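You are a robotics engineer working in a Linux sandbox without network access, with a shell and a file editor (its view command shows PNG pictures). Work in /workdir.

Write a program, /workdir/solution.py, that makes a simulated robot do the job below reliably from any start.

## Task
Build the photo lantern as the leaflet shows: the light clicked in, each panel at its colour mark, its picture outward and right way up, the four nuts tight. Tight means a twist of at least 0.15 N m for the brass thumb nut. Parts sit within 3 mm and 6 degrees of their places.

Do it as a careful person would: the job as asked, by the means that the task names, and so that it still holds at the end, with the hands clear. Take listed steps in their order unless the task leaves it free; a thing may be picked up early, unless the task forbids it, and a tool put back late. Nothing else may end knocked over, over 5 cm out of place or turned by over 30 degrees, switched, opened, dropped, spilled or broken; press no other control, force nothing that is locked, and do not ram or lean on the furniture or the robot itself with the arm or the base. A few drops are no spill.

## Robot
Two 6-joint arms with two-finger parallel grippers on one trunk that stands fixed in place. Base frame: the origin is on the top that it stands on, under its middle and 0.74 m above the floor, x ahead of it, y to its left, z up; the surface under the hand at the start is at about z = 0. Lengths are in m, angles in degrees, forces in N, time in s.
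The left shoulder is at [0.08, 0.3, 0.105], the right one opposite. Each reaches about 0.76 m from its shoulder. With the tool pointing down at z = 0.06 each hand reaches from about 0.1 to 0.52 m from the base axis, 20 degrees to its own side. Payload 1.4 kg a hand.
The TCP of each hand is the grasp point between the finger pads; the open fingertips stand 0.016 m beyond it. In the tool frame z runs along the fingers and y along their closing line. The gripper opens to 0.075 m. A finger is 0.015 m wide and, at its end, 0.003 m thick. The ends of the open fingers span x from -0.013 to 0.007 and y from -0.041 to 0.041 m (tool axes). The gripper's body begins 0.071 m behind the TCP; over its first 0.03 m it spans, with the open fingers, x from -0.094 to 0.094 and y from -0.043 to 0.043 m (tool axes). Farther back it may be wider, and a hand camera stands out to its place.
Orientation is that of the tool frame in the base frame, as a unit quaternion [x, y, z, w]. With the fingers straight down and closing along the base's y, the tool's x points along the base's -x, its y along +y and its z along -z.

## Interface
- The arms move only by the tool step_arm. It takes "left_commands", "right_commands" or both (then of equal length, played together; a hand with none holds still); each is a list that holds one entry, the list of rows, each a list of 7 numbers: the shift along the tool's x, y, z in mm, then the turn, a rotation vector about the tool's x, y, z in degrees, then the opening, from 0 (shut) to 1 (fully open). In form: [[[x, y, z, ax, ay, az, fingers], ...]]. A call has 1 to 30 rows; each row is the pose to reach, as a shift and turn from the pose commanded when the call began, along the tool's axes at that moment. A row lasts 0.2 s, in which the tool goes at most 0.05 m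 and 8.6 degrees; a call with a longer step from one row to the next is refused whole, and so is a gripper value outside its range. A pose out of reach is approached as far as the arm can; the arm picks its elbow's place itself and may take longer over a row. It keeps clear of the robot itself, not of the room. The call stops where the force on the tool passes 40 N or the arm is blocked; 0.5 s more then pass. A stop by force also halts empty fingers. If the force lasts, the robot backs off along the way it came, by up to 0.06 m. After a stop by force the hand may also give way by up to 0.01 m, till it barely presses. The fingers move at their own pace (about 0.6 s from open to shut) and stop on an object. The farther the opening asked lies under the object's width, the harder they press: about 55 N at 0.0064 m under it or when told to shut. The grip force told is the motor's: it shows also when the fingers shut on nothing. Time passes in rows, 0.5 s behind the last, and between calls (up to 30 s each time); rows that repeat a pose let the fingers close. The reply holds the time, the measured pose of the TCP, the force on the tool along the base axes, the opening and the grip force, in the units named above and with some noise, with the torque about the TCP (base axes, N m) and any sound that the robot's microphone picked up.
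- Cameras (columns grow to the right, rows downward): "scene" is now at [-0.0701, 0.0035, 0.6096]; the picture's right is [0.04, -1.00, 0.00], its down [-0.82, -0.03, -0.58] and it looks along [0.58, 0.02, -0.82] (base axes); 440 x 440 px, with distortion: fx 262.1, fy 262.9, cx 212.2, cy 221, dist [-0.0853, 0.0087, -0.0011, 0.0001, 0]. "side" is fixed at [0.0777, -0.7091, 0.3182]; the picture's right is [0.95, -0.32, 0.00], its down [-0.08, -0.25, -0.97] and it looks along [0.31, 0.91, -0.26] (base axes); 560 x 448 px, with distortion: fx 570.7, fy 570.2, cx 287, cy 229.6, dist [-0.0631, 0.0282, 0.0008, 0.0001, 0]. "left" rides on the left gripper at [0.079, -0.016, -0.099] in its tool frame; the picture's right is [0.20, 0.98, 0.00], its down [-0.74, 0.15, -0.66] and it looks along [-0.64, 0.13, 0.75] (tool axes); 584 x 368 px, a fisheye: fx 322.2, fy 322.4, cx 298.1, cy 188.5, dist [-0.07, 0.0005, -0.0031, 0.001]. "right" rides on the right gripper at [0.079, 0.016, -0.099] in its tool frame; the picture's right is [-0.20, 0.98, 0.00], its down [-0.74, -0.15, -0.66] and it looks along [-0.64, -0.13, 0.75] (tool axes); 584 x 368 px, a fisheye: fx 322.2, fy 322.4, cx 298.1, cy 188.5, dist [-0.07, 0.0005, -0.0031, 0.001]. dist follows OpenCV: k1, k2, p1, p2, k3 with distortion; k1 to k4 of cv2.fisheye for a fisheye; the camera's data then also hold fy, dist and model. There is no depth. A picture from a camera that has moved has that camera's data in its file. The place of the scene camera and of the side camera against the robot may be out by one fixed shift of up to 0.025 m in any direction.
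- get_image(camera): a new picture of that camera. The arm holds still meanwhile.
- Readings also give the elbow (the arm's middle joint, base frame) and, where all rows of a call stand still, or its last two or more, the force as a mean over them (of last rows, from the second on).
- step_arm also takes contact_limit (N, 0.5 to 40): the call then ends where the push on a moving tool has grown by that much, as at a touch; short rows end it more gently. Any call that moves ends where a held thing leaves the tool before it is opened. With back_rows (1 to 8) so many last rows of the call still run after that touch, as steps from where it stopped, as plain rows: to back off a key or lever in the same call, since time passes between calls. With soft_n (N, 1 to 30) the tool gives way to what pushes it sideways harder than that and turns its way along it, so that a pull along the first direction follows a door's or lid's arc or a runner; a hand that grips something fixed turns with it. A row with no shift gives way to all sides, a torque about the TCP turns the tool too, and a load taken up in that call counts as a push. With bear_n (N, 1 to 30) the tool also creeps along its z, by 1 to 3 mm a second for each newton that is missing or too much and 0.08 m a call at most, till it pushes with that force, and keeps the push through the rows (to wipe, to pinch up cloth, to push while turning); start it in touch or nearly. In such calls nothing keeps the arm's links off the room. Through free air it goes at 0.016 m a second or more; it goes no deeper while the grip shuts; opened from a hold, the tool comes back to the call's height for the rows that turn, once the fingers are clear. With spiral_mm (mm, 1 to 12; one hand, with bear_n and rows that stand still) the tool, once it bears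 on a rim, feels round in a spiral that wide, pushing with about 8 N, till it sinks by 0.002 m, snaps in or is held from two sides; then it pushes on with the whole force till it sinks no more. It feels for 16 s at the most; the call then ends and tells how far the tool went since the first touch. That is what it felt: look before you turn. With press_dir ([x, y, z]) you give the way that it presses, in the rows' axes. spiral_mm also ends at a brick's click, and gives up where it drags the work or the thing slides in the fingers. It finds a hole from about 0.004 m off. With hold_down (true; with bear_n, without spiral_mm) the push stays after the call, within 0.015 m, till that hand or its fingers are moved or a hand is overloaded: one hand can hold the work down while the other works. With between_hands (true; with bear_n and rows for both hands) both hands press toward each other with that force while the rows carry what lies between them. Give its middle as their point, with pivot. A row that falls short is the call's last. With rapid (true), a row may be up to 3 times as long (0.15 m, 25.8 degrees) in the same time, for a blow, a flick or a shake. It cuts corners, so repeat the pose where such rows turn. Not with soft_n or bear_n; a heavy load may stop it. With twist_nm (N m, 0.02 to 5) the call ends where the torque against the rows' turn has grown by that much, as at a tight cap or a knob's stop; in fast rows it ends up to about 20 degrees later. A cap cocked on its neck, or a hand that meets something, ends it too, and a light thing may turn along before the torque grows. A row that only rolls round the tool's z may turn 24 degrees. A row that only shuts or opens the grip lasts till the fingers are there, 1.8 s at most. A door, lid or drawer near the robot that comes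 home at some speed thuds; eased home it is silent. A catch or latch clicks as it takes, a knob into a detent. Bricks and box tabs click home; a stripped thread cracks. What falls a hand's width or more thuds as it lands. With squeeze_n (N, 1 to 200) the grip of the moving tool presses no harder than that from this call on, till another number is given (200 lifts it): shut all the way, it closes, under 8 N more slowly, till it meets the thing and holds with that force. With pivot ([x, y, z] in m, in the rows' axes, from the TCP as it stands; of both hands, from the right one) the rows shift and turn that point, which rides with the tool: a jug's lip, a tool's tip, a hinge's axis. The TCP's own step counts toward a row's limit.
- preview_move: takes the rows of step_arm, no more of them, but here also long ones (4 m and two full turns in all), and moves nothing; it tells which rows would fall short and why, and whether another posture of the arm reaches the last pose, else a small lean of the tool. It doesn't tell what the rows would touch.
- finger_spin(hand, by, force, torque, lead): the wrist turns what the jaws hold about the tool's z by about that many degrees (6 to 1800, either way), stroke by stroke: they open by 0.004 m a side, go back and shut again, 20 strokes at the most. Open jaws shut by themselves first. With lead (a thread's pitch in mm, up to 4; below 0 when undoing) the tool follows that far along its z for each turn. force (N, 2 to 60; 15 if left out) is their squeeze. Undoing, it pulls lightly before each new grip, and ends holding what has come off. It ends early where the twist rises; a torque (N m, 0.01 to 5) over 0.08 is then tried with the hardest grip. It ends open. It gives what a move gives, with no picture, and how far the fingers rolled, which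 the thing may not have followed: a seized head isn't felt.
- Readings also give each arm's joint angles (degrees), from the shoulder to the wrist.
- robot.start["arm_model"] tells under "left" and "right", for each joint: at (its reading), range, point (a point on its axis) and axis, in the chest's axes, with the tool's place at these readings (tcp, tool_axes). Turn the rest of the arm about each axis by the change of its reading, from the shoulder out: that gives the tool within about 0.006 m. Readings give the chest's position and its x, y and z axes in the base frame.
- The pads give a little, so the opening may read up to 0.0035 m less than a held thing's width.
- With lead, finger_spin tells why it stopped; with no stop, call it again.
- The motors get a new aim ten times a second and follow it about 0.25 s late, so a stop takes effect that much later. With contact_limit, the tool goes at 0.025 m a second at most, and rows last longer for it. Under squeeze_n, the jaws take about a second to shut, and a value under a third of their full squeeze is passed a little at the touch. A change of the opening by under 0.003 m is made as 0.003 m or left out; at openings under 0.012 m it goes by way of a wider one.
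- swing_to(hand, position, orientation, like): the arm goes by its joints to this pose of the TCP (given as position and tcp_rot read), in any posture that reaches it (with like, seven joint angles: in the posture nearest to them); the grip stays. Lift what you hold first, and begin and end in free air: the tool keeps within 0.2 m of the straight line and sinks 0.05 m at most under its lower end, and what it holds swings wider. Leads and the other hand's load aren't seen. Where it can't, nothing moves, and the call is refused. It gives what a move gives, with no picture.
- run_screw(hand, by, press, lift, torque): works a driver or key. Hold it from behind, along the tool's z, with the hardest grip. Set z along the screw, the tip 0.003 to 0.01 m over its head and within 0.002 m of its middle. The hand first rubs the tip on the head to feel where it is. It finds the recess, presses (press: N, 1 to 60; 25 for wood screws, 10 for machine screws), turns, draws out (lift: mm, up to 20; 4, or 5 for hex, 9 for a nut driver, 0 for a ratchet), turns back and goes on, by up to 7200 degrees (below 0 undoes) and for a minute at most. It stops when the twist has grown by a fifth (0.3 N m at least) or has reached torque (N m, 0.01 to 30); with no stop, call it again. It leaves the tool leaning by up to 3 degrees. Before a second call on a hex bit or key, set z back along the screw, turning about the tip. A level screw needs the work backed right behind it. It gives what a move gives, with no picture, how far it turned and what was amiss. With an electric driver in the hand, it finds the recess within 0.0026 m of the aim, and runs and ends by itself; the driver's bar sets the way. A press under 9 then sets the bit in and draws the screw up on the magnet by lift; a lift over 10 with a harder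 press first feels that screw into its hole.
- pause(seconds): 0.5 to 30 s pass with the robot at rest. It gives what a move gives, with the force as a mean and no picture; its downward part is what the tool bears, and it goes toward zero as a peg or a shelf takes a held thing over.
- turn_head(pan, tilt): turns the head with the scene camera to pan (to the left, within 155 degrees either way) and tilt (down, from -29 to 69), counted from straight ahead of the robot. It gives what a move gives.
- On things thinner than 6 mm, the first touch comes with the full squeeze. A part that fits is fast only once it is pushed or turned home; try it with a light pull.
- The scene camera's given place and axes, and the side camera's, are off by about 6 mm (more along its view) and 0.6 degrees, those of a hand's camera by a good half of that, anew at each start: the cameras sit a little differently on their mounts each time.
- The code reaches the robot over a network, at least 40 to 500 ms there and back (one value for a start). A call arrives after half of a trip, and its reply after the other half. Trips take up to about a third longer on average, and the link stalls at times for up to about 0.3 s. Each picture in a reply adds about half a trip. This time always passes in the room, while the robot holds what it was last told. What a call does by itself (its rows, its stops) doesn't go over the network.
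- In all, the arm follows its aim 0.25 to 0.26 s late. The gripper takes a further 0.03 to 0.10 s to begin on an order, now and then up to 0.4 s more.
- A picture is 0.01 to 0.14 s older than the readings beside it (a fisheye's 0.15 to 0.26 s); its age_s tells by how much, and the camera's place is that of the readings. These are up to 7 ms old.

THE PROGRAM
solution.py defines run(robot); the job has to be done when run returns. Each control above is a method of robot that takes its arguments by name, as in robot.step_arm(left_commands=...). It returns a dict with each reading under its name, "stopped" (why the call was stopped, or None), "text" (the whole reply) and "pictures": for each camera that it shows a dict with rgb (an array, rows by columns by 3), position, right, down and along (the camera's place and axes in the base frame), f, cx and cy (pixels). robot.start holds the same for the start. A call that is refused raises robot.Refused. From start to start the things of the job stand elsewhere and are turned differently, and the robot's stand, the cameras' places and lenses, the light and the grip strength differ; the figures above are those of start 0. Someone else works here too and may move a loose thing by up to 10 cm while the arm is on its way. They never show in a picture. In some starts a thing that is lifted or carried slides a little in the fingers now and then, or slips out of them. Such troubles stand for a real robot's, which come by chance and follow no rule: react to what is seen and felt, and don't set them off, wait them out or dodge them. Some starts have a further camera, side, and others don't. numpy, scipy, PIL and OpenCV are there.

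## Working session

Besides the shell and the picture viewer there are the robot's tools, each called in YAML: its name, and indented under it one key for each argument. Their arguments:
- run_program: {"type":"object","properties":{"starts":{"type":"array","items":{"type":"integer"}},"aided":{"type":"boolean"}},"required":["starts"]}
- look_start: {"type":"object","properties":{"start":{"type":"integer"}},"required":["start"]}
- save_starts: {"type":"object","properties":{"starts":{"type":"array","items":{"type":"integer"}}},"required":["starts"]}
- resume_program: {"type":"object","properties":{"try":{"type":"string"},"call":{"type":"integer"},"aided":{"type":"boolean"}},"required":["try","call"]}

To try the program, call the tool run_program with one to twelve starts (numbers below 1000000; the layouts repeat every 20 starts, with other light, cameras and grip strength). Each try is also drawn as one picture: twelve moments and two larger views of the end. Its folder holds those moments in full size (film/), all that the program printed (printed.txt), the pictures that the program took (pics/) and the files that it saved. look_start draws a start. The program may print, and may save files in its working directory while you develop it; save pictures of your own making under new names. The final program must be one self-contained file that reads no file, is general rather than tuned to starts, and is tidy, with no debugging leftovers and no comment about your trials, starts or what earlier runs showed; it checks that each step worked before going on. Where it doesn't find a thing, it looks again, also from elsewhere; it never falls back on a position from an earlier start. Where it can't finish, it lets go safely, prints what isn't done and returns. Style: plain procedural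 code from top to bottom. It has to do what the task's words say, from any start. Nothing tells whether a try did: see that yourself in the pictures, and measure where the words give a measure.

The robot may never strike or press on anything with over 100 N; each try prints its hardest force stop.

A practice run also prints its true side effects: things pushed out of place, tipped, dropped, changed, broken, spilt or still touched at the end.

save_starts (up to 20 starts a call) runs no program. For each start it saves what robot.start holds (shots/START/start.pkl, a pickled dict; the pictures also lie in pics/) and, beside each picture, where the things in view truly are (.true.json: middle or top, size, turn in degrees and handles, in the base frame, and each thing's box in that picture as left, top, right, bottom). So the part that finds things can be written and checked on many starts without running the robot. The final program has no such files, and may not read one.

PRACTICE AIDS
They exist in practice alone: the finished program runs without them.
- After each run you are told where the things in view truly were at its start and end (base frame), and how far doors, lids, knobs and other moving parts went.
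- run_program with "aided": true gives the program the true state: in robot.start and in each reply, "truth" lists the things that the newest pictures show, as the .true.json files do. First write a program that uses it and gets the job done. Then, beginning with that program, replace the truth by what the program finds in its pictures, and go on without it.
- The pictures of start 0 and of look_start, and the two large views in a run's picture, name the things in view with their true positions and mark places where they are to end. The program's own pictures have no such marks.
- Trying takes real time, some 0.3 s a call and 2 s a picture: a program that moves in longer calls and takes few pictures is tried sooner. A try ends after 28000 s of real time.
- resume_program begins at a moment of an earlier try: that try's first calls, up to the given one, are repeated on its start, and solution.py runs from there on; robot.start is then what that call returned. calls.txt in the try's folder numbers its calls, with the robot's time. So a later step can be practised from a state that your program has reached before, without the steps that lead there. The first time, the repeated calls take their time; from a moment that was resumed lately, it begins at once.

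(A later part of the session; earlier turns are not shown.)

View /workdir/view/scenes1.png

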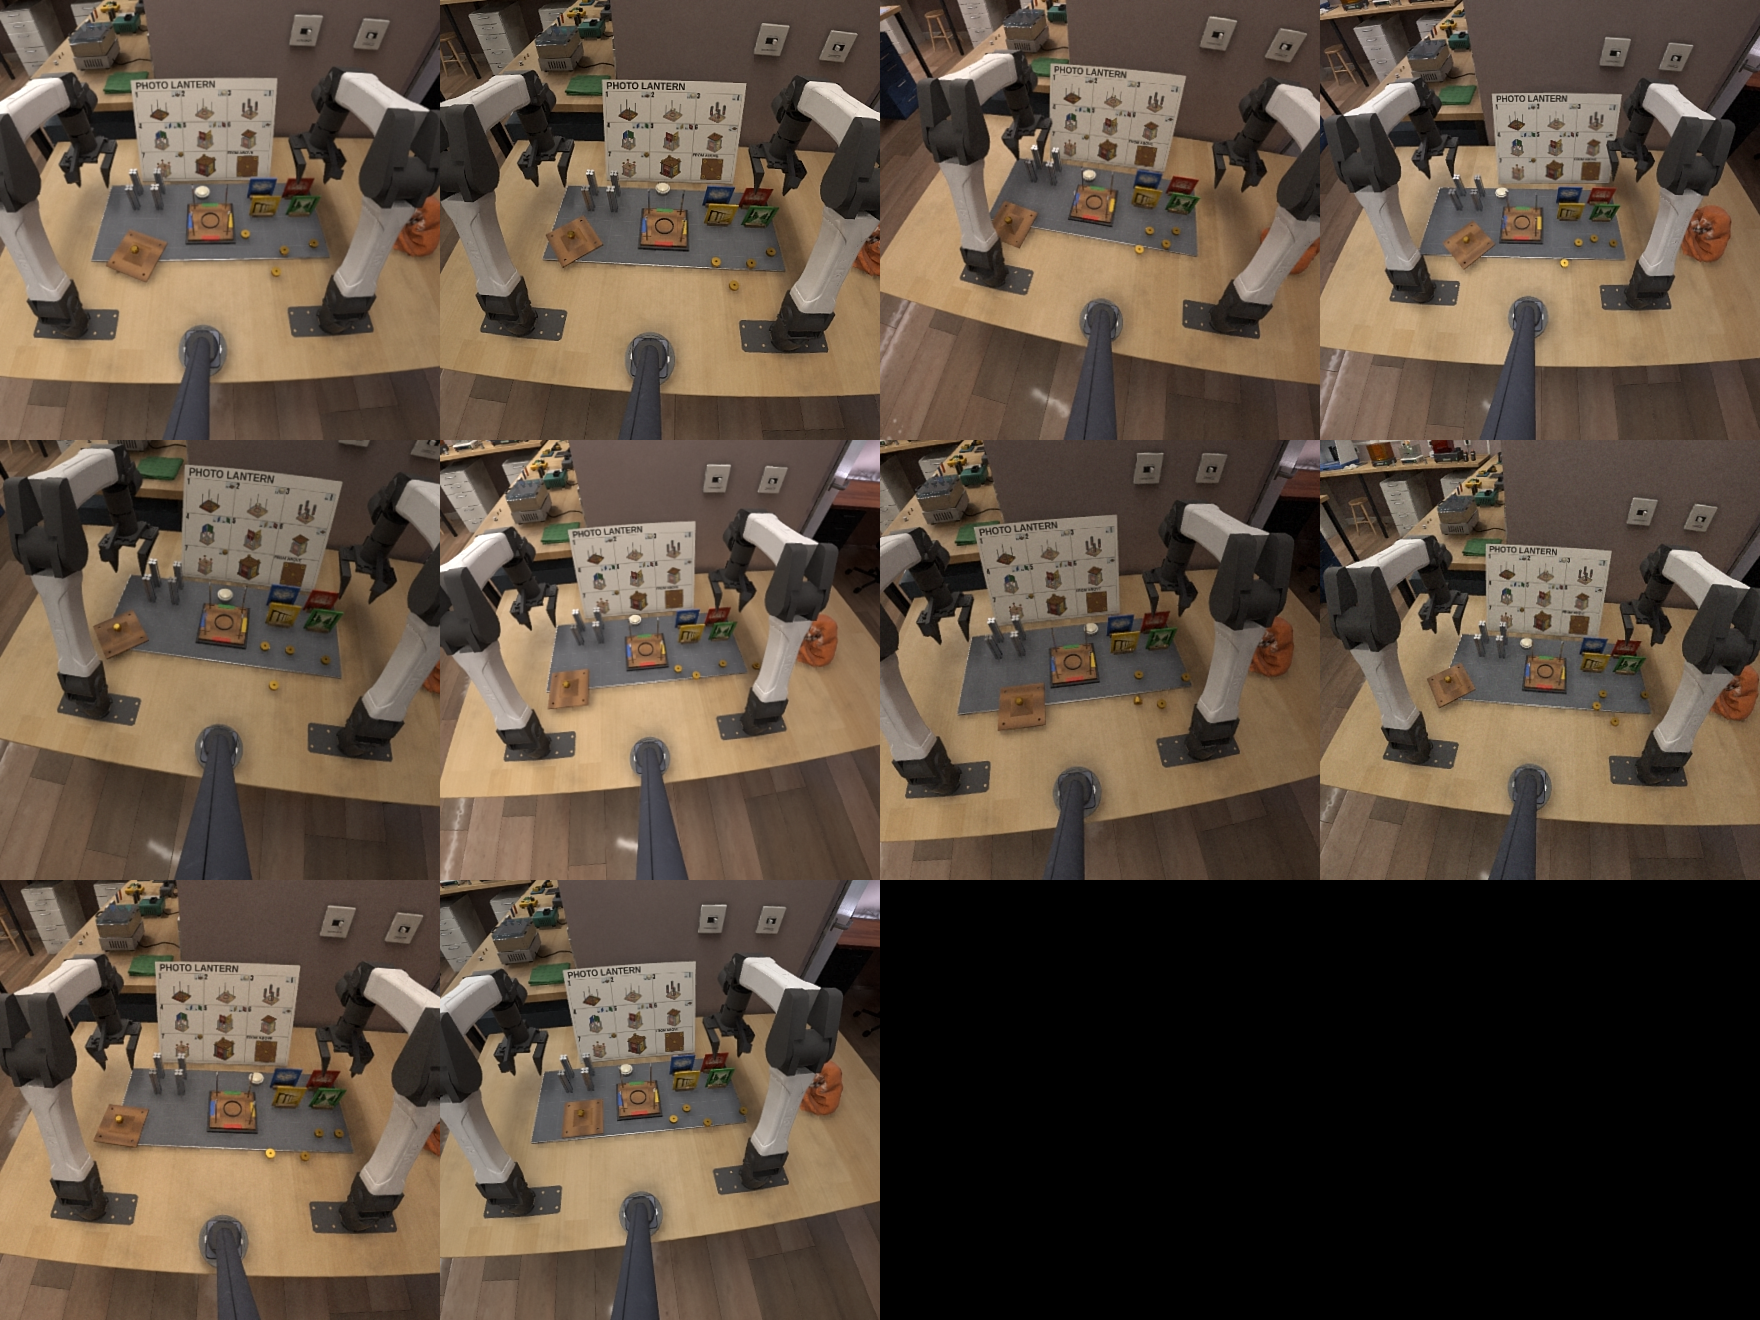

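```bash
cd /workdir; cat > solution.py <<'E'
import numpy as np, time, pickle
from scipy.spatial.transform import Rotation as Rot

def down(yaw=0,pitch=0):
    return Rot.from_euler('z',yaw,degrees=True)*Rot.from_euler('y',-pitch,degrees=True)*Rot.from_quat([0,1,0,0])

def run(robot):
    st=robot.start
    print([a for a in dir(robot) if not a.startswith('_')])
    cmd={h:[np.array(st[h+'_position']),Rot.from_quat(st[h+'_tcp_rot'])] for h in('left','right')}
    def go(h,p,R,op=1.0):
        p0,R0=cmd[h]
        d=R0.inv().apply(np.array(p)-p0)*1000; rv=(R0.inv()*R).as_rotvec(degrees=True)
        n=int(max(np.linalg.norm(d)/25,np.linalg.norm(rv)/6))+1
        rows=[[*(d*(i+1)/n),*(rv*(i+1)/n),op] for i in range(n)]
        rows+= [rows[-1]]*2
        t=time.time()
        r=robot.step_arm(**{h+'_commands':[[list(map(float,x)) for x in rows]]})
        cmd[h]=[np.array(p),R]
        print(h,'cmd',p,'got',r[h+'_position'],(R.inv()*Rot.from_quat(r[h+'_tcp_rot'])).as_rotvec(degrees=True).round(2),r[h+'_contact_force'],r[h+'_joint angles'],r['stopped'],r['time'],list(r['pictures']),round(time.time()-t,2))
        return r
    def pic(h):
        t=time.time()
        r=robot.get_image(camera=h)
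        print('pic',r.keys(),round(time.time()-t,2))
        return r
    r=go('left',[0.36,0.29,0.22],down())
    print(r['text'])
    go('left',[0.44,0.10,0.22],down(0,35)); r=pic('left'); print(r['text']); print(r.get('truth'))
    go('left',[0.52,0.13,0.17],down(0,25)); pic('left')
    go('left',[0.52,0.0,0.17],down(0,25)); pic('left')
    go('left',[0.52,0.0,0.13],down(0,10)); pic('left')
    go('left',[0.52,0.13,0.13],down(0,10)); pic('left')
    go('left',[0.35,0.03,0.17],down(0,0)); pic('left')
    go('left',[0.40,0.215,0.13],down(0,0)); pic('left')
    go('left',[0.28,0.215,0.15],down(0,0)); pic('left')
    go('right',[0.36,-0.29,0.22],down())
    go('right',[0.36,-0.17,0.14],down()); pic('right')
    go('right',[0.22,-0.10,0.14],down()); pic('right')
    go('right',[0.22,-0.10,0.05],down()); pic('right')
E
```

```text
(no output)
```

run_program:
  starts: [0]
  aided: true

```text
start 0: the program ran to its end; ended at 31 s after 24 calls; force stops 1, the hardest at 49 N; side effects: lp panel1 is still touched; picture: runs/003_start0/film.png
truly, at the start (base frame, m): lantern post middle [0.457, 0.18, 0.056], turned -90.0 degrees; red lantern panel middle [0.425, -0.23, 0.054], turned -90.0 degrees; lantern post middle [0.395, 0.18, 0.056], turned -90.0 degrees; yellow lantern panel middle [0.359, -0.122, 0.054], turned -90.0 degrees; lantern post middle [0.457, 0.25, 0.056], turned -90.0 degrees; green lantern panel middle [0.359, -0.23, 0.054], turned -90.0 degrees; lantern post middle [0.395, 0.25, 0.056], turned -90.0 degrees; blue lantern panel middle [0.425, -0.122, 0.054], turned -90.0 degrees; lantern roof middle [0.274, 0.211, 0.028], turned -46.0 degrees; lantern puck light middle [0.469, 0.067, 0.023], turned -5.0 degrees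; brass thumb nut middle [0.205, -0.065, 0.011], turned 93.0 degrees; brass thumb nut middle [0.226, -0.124, 0.019], turned -26.0 degrees; brass thumb nut middle [0.286, -0.185, 0.019], turned 178.0 degrees; brass thumb nut middle [0.267, -0.254, 0.019], turned -90.0 degrees; lantern base middle [0.333, 0.03, 0.068], turned -90.0 degrees; lantern kit board middle [0.355, 0.03, 0.013], turned -90.0 degrees
truly, at the end (base frame, m): lantern post middle [0.455, 0.188, 0.059], turned -124.0 degrees; red lantern panel middle [0.425, -0.23, 0.054], turned -90.0 degrees; lantern post middle [0.394, 0.18, 0.056], turned -73.0 degrees; yellow lantern panel middle [0.352, -0.106, 0.064], turned -90.0 degrees; lantern post middle [0.453, 0.256, 0.059], turned -104.0 degrees; green lantern panel middle [0.364, -0.23, 0.054], turned -90.0 degrees; lantern post middle [0.395, 0.25, 0.056], turned -90.0 degrees; blue lantern panel middle [0.425, -0.122, 0.054], turned -90.0 degrees; lantern roof middle [0.274, 0.211, 0.028], turned -46.0 degrees; lantern puck light middle [0.469, 0.067, 0.023], turned -5.0 degrees; brass thumb nut middle [0.205, -0.065, 0.011], turned 93.0 degrees; brass thumb nut middle [0.226, -0.124, 0.019], turned -26.0 degrees; brass thumb nut middle [0.286, -0.185, 0.019], turned 178.0 degrees; brass thumb nut middle [0.267, -0.254, 0.019], turned -90.0 degrees; lantern base middle [0.333, 0.03, 0.068], turned -90.0 degrees; lantern kit board middle [0.355, 0.03, 0.013], turned -90.0 degrees
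 [-3.3, 1.0, -1.9] [20.6, 42.7, 0.0, 48.8, 63.8, 98.8, 19.0] None 6.6 [] 1.1
pic dict_keys(['stopped', 'text', 'taken', 'truth', 'pictures']) 1.28
left cmd [0.52, 0.0, 0.17] got [0.5556, 0.0647, 0.1197] [ 1.37 -4.66 -1.24] [-6.4, 3.9, 0.6] [27.0, 58.4, 0.0, 19.9, 74.3, 101.8, 25.1] None 8.6 [] 0.99
pic dict_keys(['stopped', 'text', 'taken', 'truth', 'pictures']) 1.01
left cmd [0.52, 0.0, 0.13] got [0.5524, 0.0663, 0.1072] [  0.84 -18.24  -1.  ] [-17.8, 8.2, -8.0] [27.0, 56.7, 0.0, 25.8, 71.6, 101.8, 25.2] None 9.9 [] 0.75
pic dict_keys(['stopped', 'text', 'taken', 'truth', 'pictures']) 1.35
left cmd [0.52, 0.13, 0.13] got [0.5455, 0.1959, 0.0652] [ -0.71 -12.15  -0.17] [3.7, -1.1, 0.1] [12.9, 41.9, 0.0, 61.2, 55.4, 95.5, 12.1] None 13.1 [] 1.42
pic dict_keys(['stopped', 'text', 'taken', 'truth', 'pictures']) 1.22
left cmd [0.35, 0.03, 0.17] got [0.4491, 0.1087, 0.1041] [ -1.51 -31.68  -1.39] [13.8, 3.8, 5.6] [30.0, 19.1, 0.0, 89.2, 44.4, 106.8, 27.3] None 16.4 [] 2.71
pic dict_keys(['stopped', 'text', 'taken', 'truth', 'pictures']) 1.18
left cmd [0.4, 0.215, 0.13] got [0.4527, 0.209, 0.0909] [ 13.53 -23.36   3.59] [-3.3, -15.7, 14.2] [8.0, 15.8, 0.0, 96.0, 43.3, 79.5, 6.7] None 19.5 [] 3.67
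pic dict_keys(['stopped', 'text', 'taken', 'truth', 'pictures']) 1.52
left cmd [0.28, 0.215, 0.15] got [0.315, 0.2746, 0.037] [  1.26 -16.44  -0.46] [-0.1, 0.4, 0.8] [4.9, -5.7, 0.0, 129.9, 39.4, 90.2, 5.3] None 22.0 [] 2.8
pic dict_keys(['stopped', 'text', 'taken', 'truth', 'pictures']) 1.14
right cmd [0.36, -0.29, 0.22] got [0.3832, -0.2951, 0.1526] [-0.34  1.26 -0.11] [0.2, -0.4, -0.2] [0.6, 23.2, 0.0, 70.4, 87.6, 89.5, 0.5] None 23.5 [] 1.61
right cmd [0.36, -0.17, 0.14] got [0.3826, -0.1741, 0.0796] [-0.57  0.46 -0.23] [0.5, 0.1, 0.1] [18.7, 26.5, 0.0, 82.2, 71.6, 89.3, 18.5] None 25.9 [] 1.55
pic dict_keys(['stopped', 'text', 'taken', 'truth', 'pictures']) 1.18
right cmd [0.22, -0.1, 0.14] got [0.3364, -0.1049, 0.0844] [  0.12 -20.4    8.3 ] [17.1, -3.2, 0.1] [36.7, 7.5, 0.0, 105.3, 51.6, 103.2, 43.3] None 28.8 [] 3.23
pic dict_keys(['stopped', 'text', 'taken', 'truth', 'pictures']) 1.25
right cmd [0.22, -0.1, 0.05] got [0.3435, -0.101, 0.082] [ -3.01 -26.41  11.7 ] [0.3, -0.3, 4.1] [37.3, 3.7, 0.0, 111.5, 43.1, 105.5, 46.2] stopped in row 5 (right hand): the force on the tool passed its limit at 49 N (the readings are from after the stop); the commanded pose is now the measured one 30.8 [] 2.6
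pic dict_keys(['stopped', 'text', 'taken', 'truth', 'pictures']) 1.24
```

```bash
cd /workdir; ls runs runs/003_start0 runs/003_start0/pics | head -70; head -c 6000 runs/003_start0/printed.txt; cat runs/003_start0/calls.txt | cut -c1-200 | head
```

```text
runs:
003_start0

runs/003_start0:
calls.txt
film
film.png
pics
printed.txt
solution.py

runs/003_start0/pics:
000_left.json
000_left.png
000_right.json
000_right.png
000_scene.json
000_scene.png
000_side.json
000_side.png
003_left.json
003_left.png
006_left.json
006_left.png
008_left.json
008_left.png
010_left.json
010_left.png
013_left.json
013_left.png
015_left.json
015_left.png
018_left.json
018_left.png
020_left.json
020_left.png
024_right.json
024_right.png
026_right.json
026_right.png
028_right.json
028_right.png
['Refused', 'start']
left cmd [0.36, 0.29, 0.22] got [0.4008, 0.2935, 0.1571] [ 0.46 -4.81  0.  ] [0.7, 0.1, -1.6] [0.8, 21.6, 0.0, 70.8, 82.8, 89.6, 0.8] None 1.3 [] 0.75
time: 1.3
left_position: [0.4008, 0.2935, 0.1571]
left_tcp_rot: [0.0, 0.999, -0.004, 0.042]
left_contact_force: [0.7, 0.1, -1.6]
left_ft_torque: [0.01, -0.16, -0.01]
left_opening: 0.0751
left_gripper_force: 0.0
left_joint angles: [0.8, 21.6, 0.0, 70.8, 82.8, 89.6, 0.8]
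left_elbow: [0.177, 0.2979, 0.3501]
left hand out of reach, approached as far as the arm can: row 3 (row 3: joint 4 at its end (1 is at the shoulder); short by 0.02 m and 0.0 degrees)
right_position: [0.397, -0.2961, 0.1217]
right_tcp_rot: [0.0, 1.0, 0.004, -0.012]
right_contact_force: [0.2, 0.7, -0.2]
right_ft_torque: [0.03, 0.02, 0.02]
right_opening: 0.0751
right_gripper_force: 0.1
right_joint angles: [0.4, 25.9, 0.0, 73.7, 81.8, 89.6, 0.4]
right_elbow: [0.1952, -0.2993, 0.3431]
left joints allow a turn about the tool's z of: [120.0, -120.0]
chest position: [-0.0, -0.0002, 0.1051]
chest axes: [[1.0, 0.0, 0.0], [0.0, 1.0, 0.0], [0.0, 0.0, 1.0]]
head pan, tilt: [2.2, 54.9]
left cmd [0.44, 0.1, 0.22] got [0.46, 0.1054, 0.1664] [ 0.15 -0.38 -0.29] [-0.2, 1.3, -0.7] [29.7, 18.2, 0.0, 77.7, 52.3, 106.5, 25.2] None 4.2 [] 1.61
pic dict_keys(['stopped', 'text', 'taken', 'truth', 'pictures']) 1.11
taken
[{'name': 'lantern post', 'centre': [0.457, 0.18, 0.056], 'size': [0.02, 0.02, 0.091], 'yaw': -90.0, 'tilt': 0, 'foot_top_z': [0.01, 0.101]}, {'name': 'red lantern panel', 'centre': [0.425, -0.23, 0.054], 'size': [0.077, 0.003, 0.088], 'yaw': -90.0, 'tilt': 2, 'foot_top_z': [0.01, 0.098]}, {'name': 'lantern post', 'centre': [0.395, 0.18, 0.056], 'size': [0.02, 0.02, 0.091], 'yaw': -90.0, 'tilt': 0, 'foot_top_z': [0.01, 0.101]}, {'name': 'yellow lantern panel', 'centre': [0.359, -0.122, 0.054], 'size': [0.077, 0.003, 0.088], 'yaw': -90.0, 'tilt': 2, 'foot_top_z': [0.01, 0.098]}, {'name': 'lantern post', 'centre': [0.457, 0.25, 0.056], 'size': [0.02, 0.02, 0.091], 'yaw': -90.0, 'tilt': 0, 'foot_top_z': [0.01, 0.101]}, {'name': 'green lantern panel', 'centre': [0.359, -0.23, 0.054], 'size': [0.077, 0.003, 0.088], 'yaw': -90.0, 'tilt': 2, 'foot_top_z': [0.01, 0.098]}, {'name': 'lantern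 post', 'centre': [0.395, 0.25, 0.056], 'size': [0.02, 0.02, 0.091], 'yaw': -90.0, 'tilt': 0, 'foot_top_z': [0.01, 0.101]}, {'name': 'blue lantern panel', 'centre': [0.425, -0.122, 0.054], 'size': [0.077, 0.003, 0.088], 'yaw': -90.0, 'tilt': 2, 'foot_top_z': [0.01, 0.098]}, {'name': 'lantern roof', 'centre': [0.274, 0.211, 0.028], 'size': [0.12, 0.12, 0.036], 'yaw': -46.0, 'tilt': 0, 'foot_top_z': [0.01, 0.046]}, {'name': 'lantern puck light', 'centre': [0.469, 0.067, 0.023], 'size': [0.044, 0.044, 0.025], 'yaw': -5.0, 'tilt': 0, 'foot_top_z': [0.01, 0.035]}, {'name': 'brass thumb nut', 'centre': [0.205, -0.065, 0.011], 'size': [0.023, 0.023, 0.017], 'yaw': 93.0, 'tilt': 90, 'foot_top_z': [-0.004, 0.026]}, {'name': 'brass thumb nut', 'centre': [0.226, -0.124, 0.019], 'size': [0.023, 0.023, 0.017], 'yaw': -26.0, 'tilt': 0, 'foot_top_z': [0.01, 0.027]}, {'name': 'brass thumb nut', 'centre': [0.286, -0.185, 0.019], 'size': [0.023, 0.023, 0.017], 'yaw': 178.0, 'tilt': 0, 'foot_top_z': [0.01, 0.027]}, {'name': 'brass thumb nut', 'centre': [0.267, -0.254, 0.019], 'size': [0.023, 0.023, 0.017], 'yaw': -90.0, 'tilt': 0, 'foot_top_z': [0.01, 0.027]}, {'name': 'photo lantern leaflet', 'centre': [0.611, 0.007, 0.133], 'size': [0.42, 0.193, 0.265], 'yaw': -88.0, 'tilt': 0, 'foot_top_z': [0.0, 0.265]}, {'name': 'lantern kit board', 'centre': [0.355, 0.03, 0.013], 'size': [0.64, 0.27, 0.026], 'yaw': -90.0, 'tilt': 0, 'foot_top_z': [0.0, 0.026]}]
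left cmd [0.52, 0.13, 0.17] got [0.5399, 0.1323, 0.1168] [ 0.04 -1.24 -0.36] [-3.3, 1.0, -1.9] [20.6, 42.7, 0.0, 48.8, 63.8, 98.8, 19.0] None 6.6 [] 1.1
pic dict_keys(['stopped', 'text', 'taken', 'truth', 'pictures']) 1.28
left cmd [0.52, 0.0, 0.17] got [0.5556, 0.0647, 0.1197] [ 1.37 -4.66 -1.24] [-6.4, 3.9, 0.6] [27.0, 58.4, 0.0, 19.9, 74.3, 101.8, 25.1] None 8.6 [] 0.99
pic dict_keys(['stopped', 'text', 'taken', 'truth', 'pictures']) 1.01
left cmd [0.52, 0.0, 0.13] got [0.5524, 0.0663, 0.1072] [  0.84 -18.24  -1.  ] [-17.8, 8.2, -8.0] [27.0, 56.7, 0.0, 25.8, 71.6, 101.8, 25.2] None 9.9 [] 0.75
pic dict_keys(['stopped', 'text', 'taken', 'truth', 'pictures']) 1.35
left cmd [0.52, 0.13, 0.13] got [0.5455, 0.1959, 0.0652] [ -0.71 -12.15  -0.17] [3.7, -1.1, 0.1] [12.9, 41.9, 0.0, 61.2, 55.4, 95.5, 12.1] None 13.1 [] 1.42
pic dict_keys(['stopped', 'text', 'taken', 'truth', 'pictures']) 1.22
left cmd [0.35, 0.03, 0.17] got [0.4491, 0.1087, 0.1041] [ -1.51 -31.68  -1.39] [13.8, 3.8, 5.6] [30.0, 19.1, 0.0, 89.2, 44.4, 106.8, 27.3] None 16.4 [] 2.71
pic dict_keys(['stopped', 'text', 'taken', 'truth', 'pictures']) 1.18
left cmd [0.4, 0.215, 0.13] got [0.4527, 0.209, 0.0909] [ 13.53 -23.36   3.59] [-3.3, -15.7, 14.2] [8.0, 15.8, 0.0, 96.0, 43.3, 79.5, 6.7] None 19.5 [] 3.67
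pic dict_keys(['stopped', 'text', 'taken', 'truth', 'pictures']) 1.52
left cmd [0.28, 0.215, 0.15] got [0.315, 0.2746, 0.037] [  1.26 -16.44  -0.46] [-0.1, 0.4, 0.8] [4.9, -5.7, 0.0, 129.9, 39.4, 90.2, 5.3] None 22.0 [] 2.8
pic dict_keys(['stopped', 'text', 'taken', 'truth', 'pictures']) 1.14
right cmd [0.36, -0.29, 0.22] got [0.3832, -0.2951, 0.1526] [-0.34  1.26 -0.11] [0.2, -0.4, -0.2] [0.6, 23.2, 0.0, 70.4, 87.6, 89.5, 0.5] None 23.5 [] 1.61
right cmd [0.36, -0.17, 0.14] got [0.3826, -0.1741, 0.0796] [-0.57  0.46 -0.23] [0.5, 0.1, 0.1] [18.7, 26.5, 0.0, 82.2, 71.6, 89.3, 18.5] None 25.9 [] 1.55
pic dict_keys(['stopped', 'text', 'taken', 'truth', 'pictures']) 1.18
right cmd [0.22, -0.1, 0.14] got [0.3364, -0.1049, 0.0844] [  0.12 -20.4    8.3 ] [17.1, -3.2, 0.1] [36.7, 7.5, 0.0, 105.3, 51.6, 103.2, 43.3] None 28.8 [] 3.23
pic dict_keys(['stopped', 'text', 'taken', 'truth', 'pictures']) 1.25
right cmd [0.22, -0.1, 0.05] got [0.3435, -0.101, 0.082] [ -3.01 -26.41  11.7 ] [0.3, -0.3, 4.1] [37.3, 31 1.3 s step_arm
2 4.2 s step_arm
3 4.5 s get_image
4 6.6 s step_arm
5 6.9 s get_image
6 8.6 s step_arm
7 8.8 s get_image
8 9.9 s step_arm
9 10.6 s get_image
10 13.1 s step_arm
```

```bash
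cd /workdir; cat > kin.py <<'E'
import numpy as np, pickle
from scipy.spatial.transform import Rotation as Rot
J=[0,1,3,4,5,6]
class Arm:
    def __init__(s,st,h):
        m=st['arm_model'][h]; c=np.array(st['chest position'])
        s.q0=np.array(m['at'])[J]; s.rng=np.array(m['range'])[J]
        s.pt=np.array(m['point'])[J]+c; s.ax=np.array(m['axis'])[J]; s.ax/=np.linalg.norm(s.ax,axis=1)[:,None]
        s.tcp=np.array(m['tcp'])+c; s.R=Rot.from_matrix(np.array(m['tool_axes']).T).as_matrix()
    def fk(s,q,full=False):
        R=np.eye(3);t=np.zeros(3);P=[];A=[]
        for i in range(6):
            P.append(R@s.pt[i]+t);A.append(R@s.ax[i])
            Ri=Rot.from_rotvec(s.ax[i]*np.radians(q[i]-s.q0[i])).as_matrix()
            t=t+R@(s.pt[i]-Ri@s.pt[i]);R=R@Ri
        p=R@s.tcp+t
        if full: return p,R@s.R,np.array(P),np.array(A)
        return p,R@s.R
    def ik(s,p,R,q=None):
        q=s.q0.copy() if q is None else np.array(q,float)
        for it in range(60):
            p1,R1,P,A=s.fk(q,True)
            e=np.r_[p-p1,0.2*Rot.from_matrix(R@R1.T).as_rotvec()]
            if np.abs(e).max()<1e-5:break
            Jm=np.vstack([np.cross(A,p1-P).T,0.2*A.T])
            dq=np.degrees(np.linalg.solve(Jm.T@Jm+1e-5*np.eye(6),Jm.T@e))
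            q+=dq*min(1,20/np.abs(dq).max())
        return q,np.abs(e).max()<1e-4,np.minimum(q-s.rng[:,0],s.rng[:,1]-q).min()
def down(yaw=0,pitch=0):
    return (Rot.from_euler('z',yaw,degrees=True)*Rot.from_euler('y',-pitch,degrees=True)*Rot.from_quat([0,1,0,0])).as_matrix()
if __name__=='__main__':
    st=pickle.load(open('shots/0/start.pkl','rb'))
    a=Arm(st,'left')
    print(a.fk([29.7,18.2,77.7,52.3,106.5,25.2])[0],'exp 0.46, 0.1054, 0.1664')
    print(a.fk([4.9,-5.7,129.9,39.4,90.2,5.3])[0],'exp 0.315, 0.2746, 0.037')
    print('max z by radius (from joint-1 axis) and pitch')
    for pitch in (0,5,10,15,20,25,30,40,50):
        row=[]
        for r in (0.12,0.16,0.2,0.25,0.3,0.35,0.4,0.45,0.5,0.55):
            zs=[]
            q=None
            for z in np.arange(0,0.42,0.01):
                q,ok,m=a.ik(np.array([0.06+r,0.3,z]),down(0,pitch),q)
                if ok and m>0: zs.append(z)
                if not ok:q=None
            row.append(f'{min(zs):.2f}-{max(zs):.2f}' if zs else '---------')
        print(pitch,*row)
E
python3 kin.py
python3 -c "
import cv2,numpy as np
a=[cv2.imread(f'runs/003_start0/pics/{n}_left.png')[::-1,::-1] for n in ('003','006','008','010')]
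cv2.imwrite('view/a.png',cv2.resize(np.vstack([np.hstack(a[:2]),np.hstack(a[2:])]),None,fx=1.5,fy=1.5,interpolation=cv2.INTER_CUBIC))"
```

```text
[0.46047056 0.1051029  0.16645189] exp 0.46, 0.1054, 0.1664
[0.31466312 0.27447282 0.03673854] exp 0.315, 0.2746, 0.037
max z by radius (from joint-1 axis) and pitch
0 0.00-0.15 0.00-0.17 0.00-0.17 0.00-0.17 0.00-0.16 0.00-0.14 0.00-0.11 0.00-0.05 --------- ---------
5 0.00-0.17 0.00-0.18 0.00-0.19 0.00-0.19 0.00-0.19 0.00-0.17 0.00-0.14 0.00-0.09 --------- ---------
10 0.00-0.18 0.00-0.20 0.00-0.21 0.00-0.21 0.00-0.21 0.00-0.19 0.00-0.17 0.00-0.12 0.00-0.04 ---------
15 0.00-0.19 0.00-0.21 0.00-0.23 0.00-0.23 0.00-0.23 0.00-0.22 0.00-0.20 0.00-0.16 0.00-0.09 ---------
20 0.00-0.21 0.00-0.23 0.00-0.25 0.00-0.25 0.00-0.25 0.00-0.25 0.00-0.22 0.00-0.19 0.00-0.13 0.00-0.03
25 0.00-0.22 0.00-0.25 0.00-0.27 0.00-0.28 0.00-0.28 0.00-0.27 0.00-0.25 0.00-0.22 0.00-0.17 0.00-0.08
30 0.00-0.24 0.00-0.27 0.00-0.29 0.00-0.30 0.00-0.30 0.00-0.30 0.00-0.28 0.00-0.25 0.00-0.20 0.00-0.13
40 0.00-0.28 0.00-0.31 0.00-0.33 0.00-0.35 0.00-0.35 0.00-0.34 0.00-0.33 0.00-0.30 0.00-0.26 0.00-0.20
50 0.07-0.33 0.01-0.36 0.00-0.38 0.00-0.39 0.00-0.40 0.00-0.39 0.00-0.38 0.00-0.35 0.00-0.31 0.00-0.27
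```

View /workdir/view/a.png

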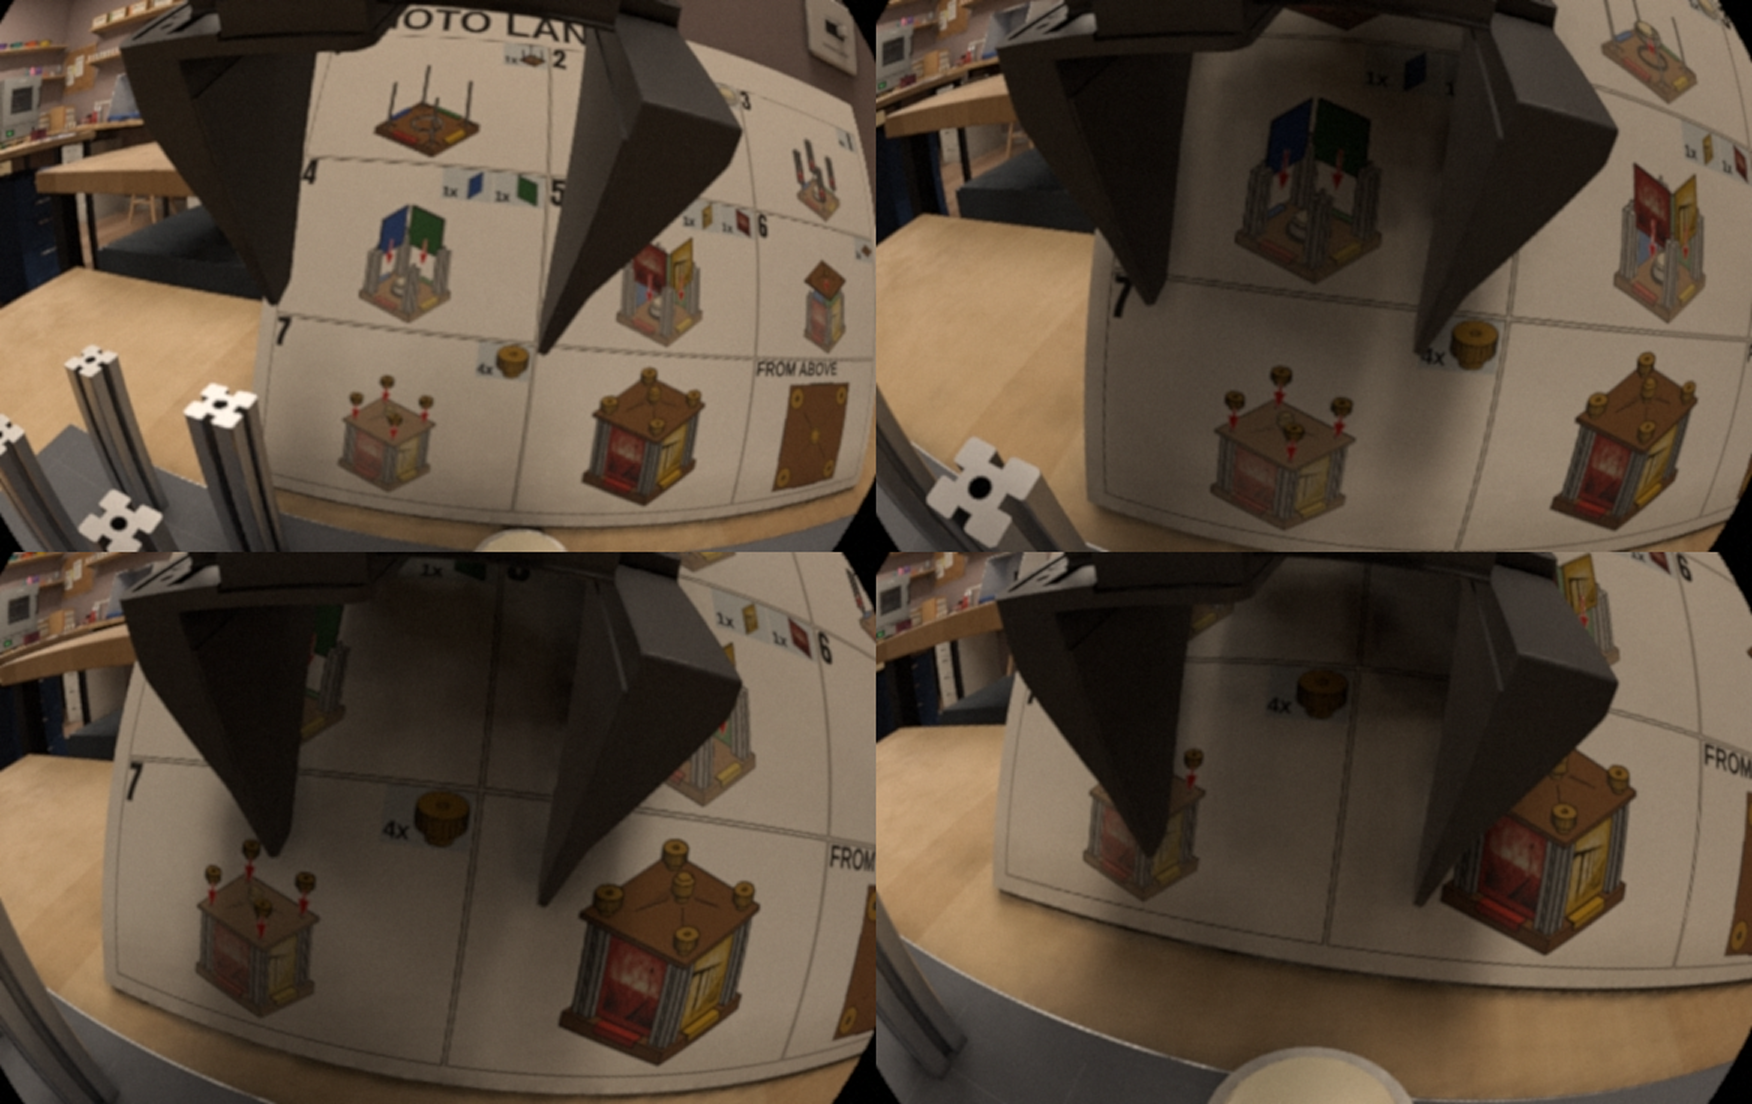

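```bash
cd /workdir; python3 -c "
import cv2,numpy as np
a=[cv2.imread(f'runs/003_start0/pics/{n}.png')[::-1,::-1] for n in ('015_left','020_left','024_right','026_right')]
cv2.imwrite('view/a.png',cv2.resize(np.vstack([np.hstack(a[:2]),np.hstack(a[2:])]),None,fx=1.3,fy=1.3,interpolation=cv2.INTER_CUBIC))
a=cv2.imread('shots/0/pics/000_side.png')[180:440,200:520]
cv2.imwrite('view/b.png',cv2.resize(a,None,fx=3.5,fy=3.5,interpolation=cv2.INTER_CUBIC))
"; ls runs/003_start0/film
```

```text
00_0s.png
01_7s.png
02_7s.png
03_13s.png
04_13s.png
05_19s.png
06_19s.png
07_26s.png
08_26s.png
09_31s.png
10_31s.png
11_31s.png
```

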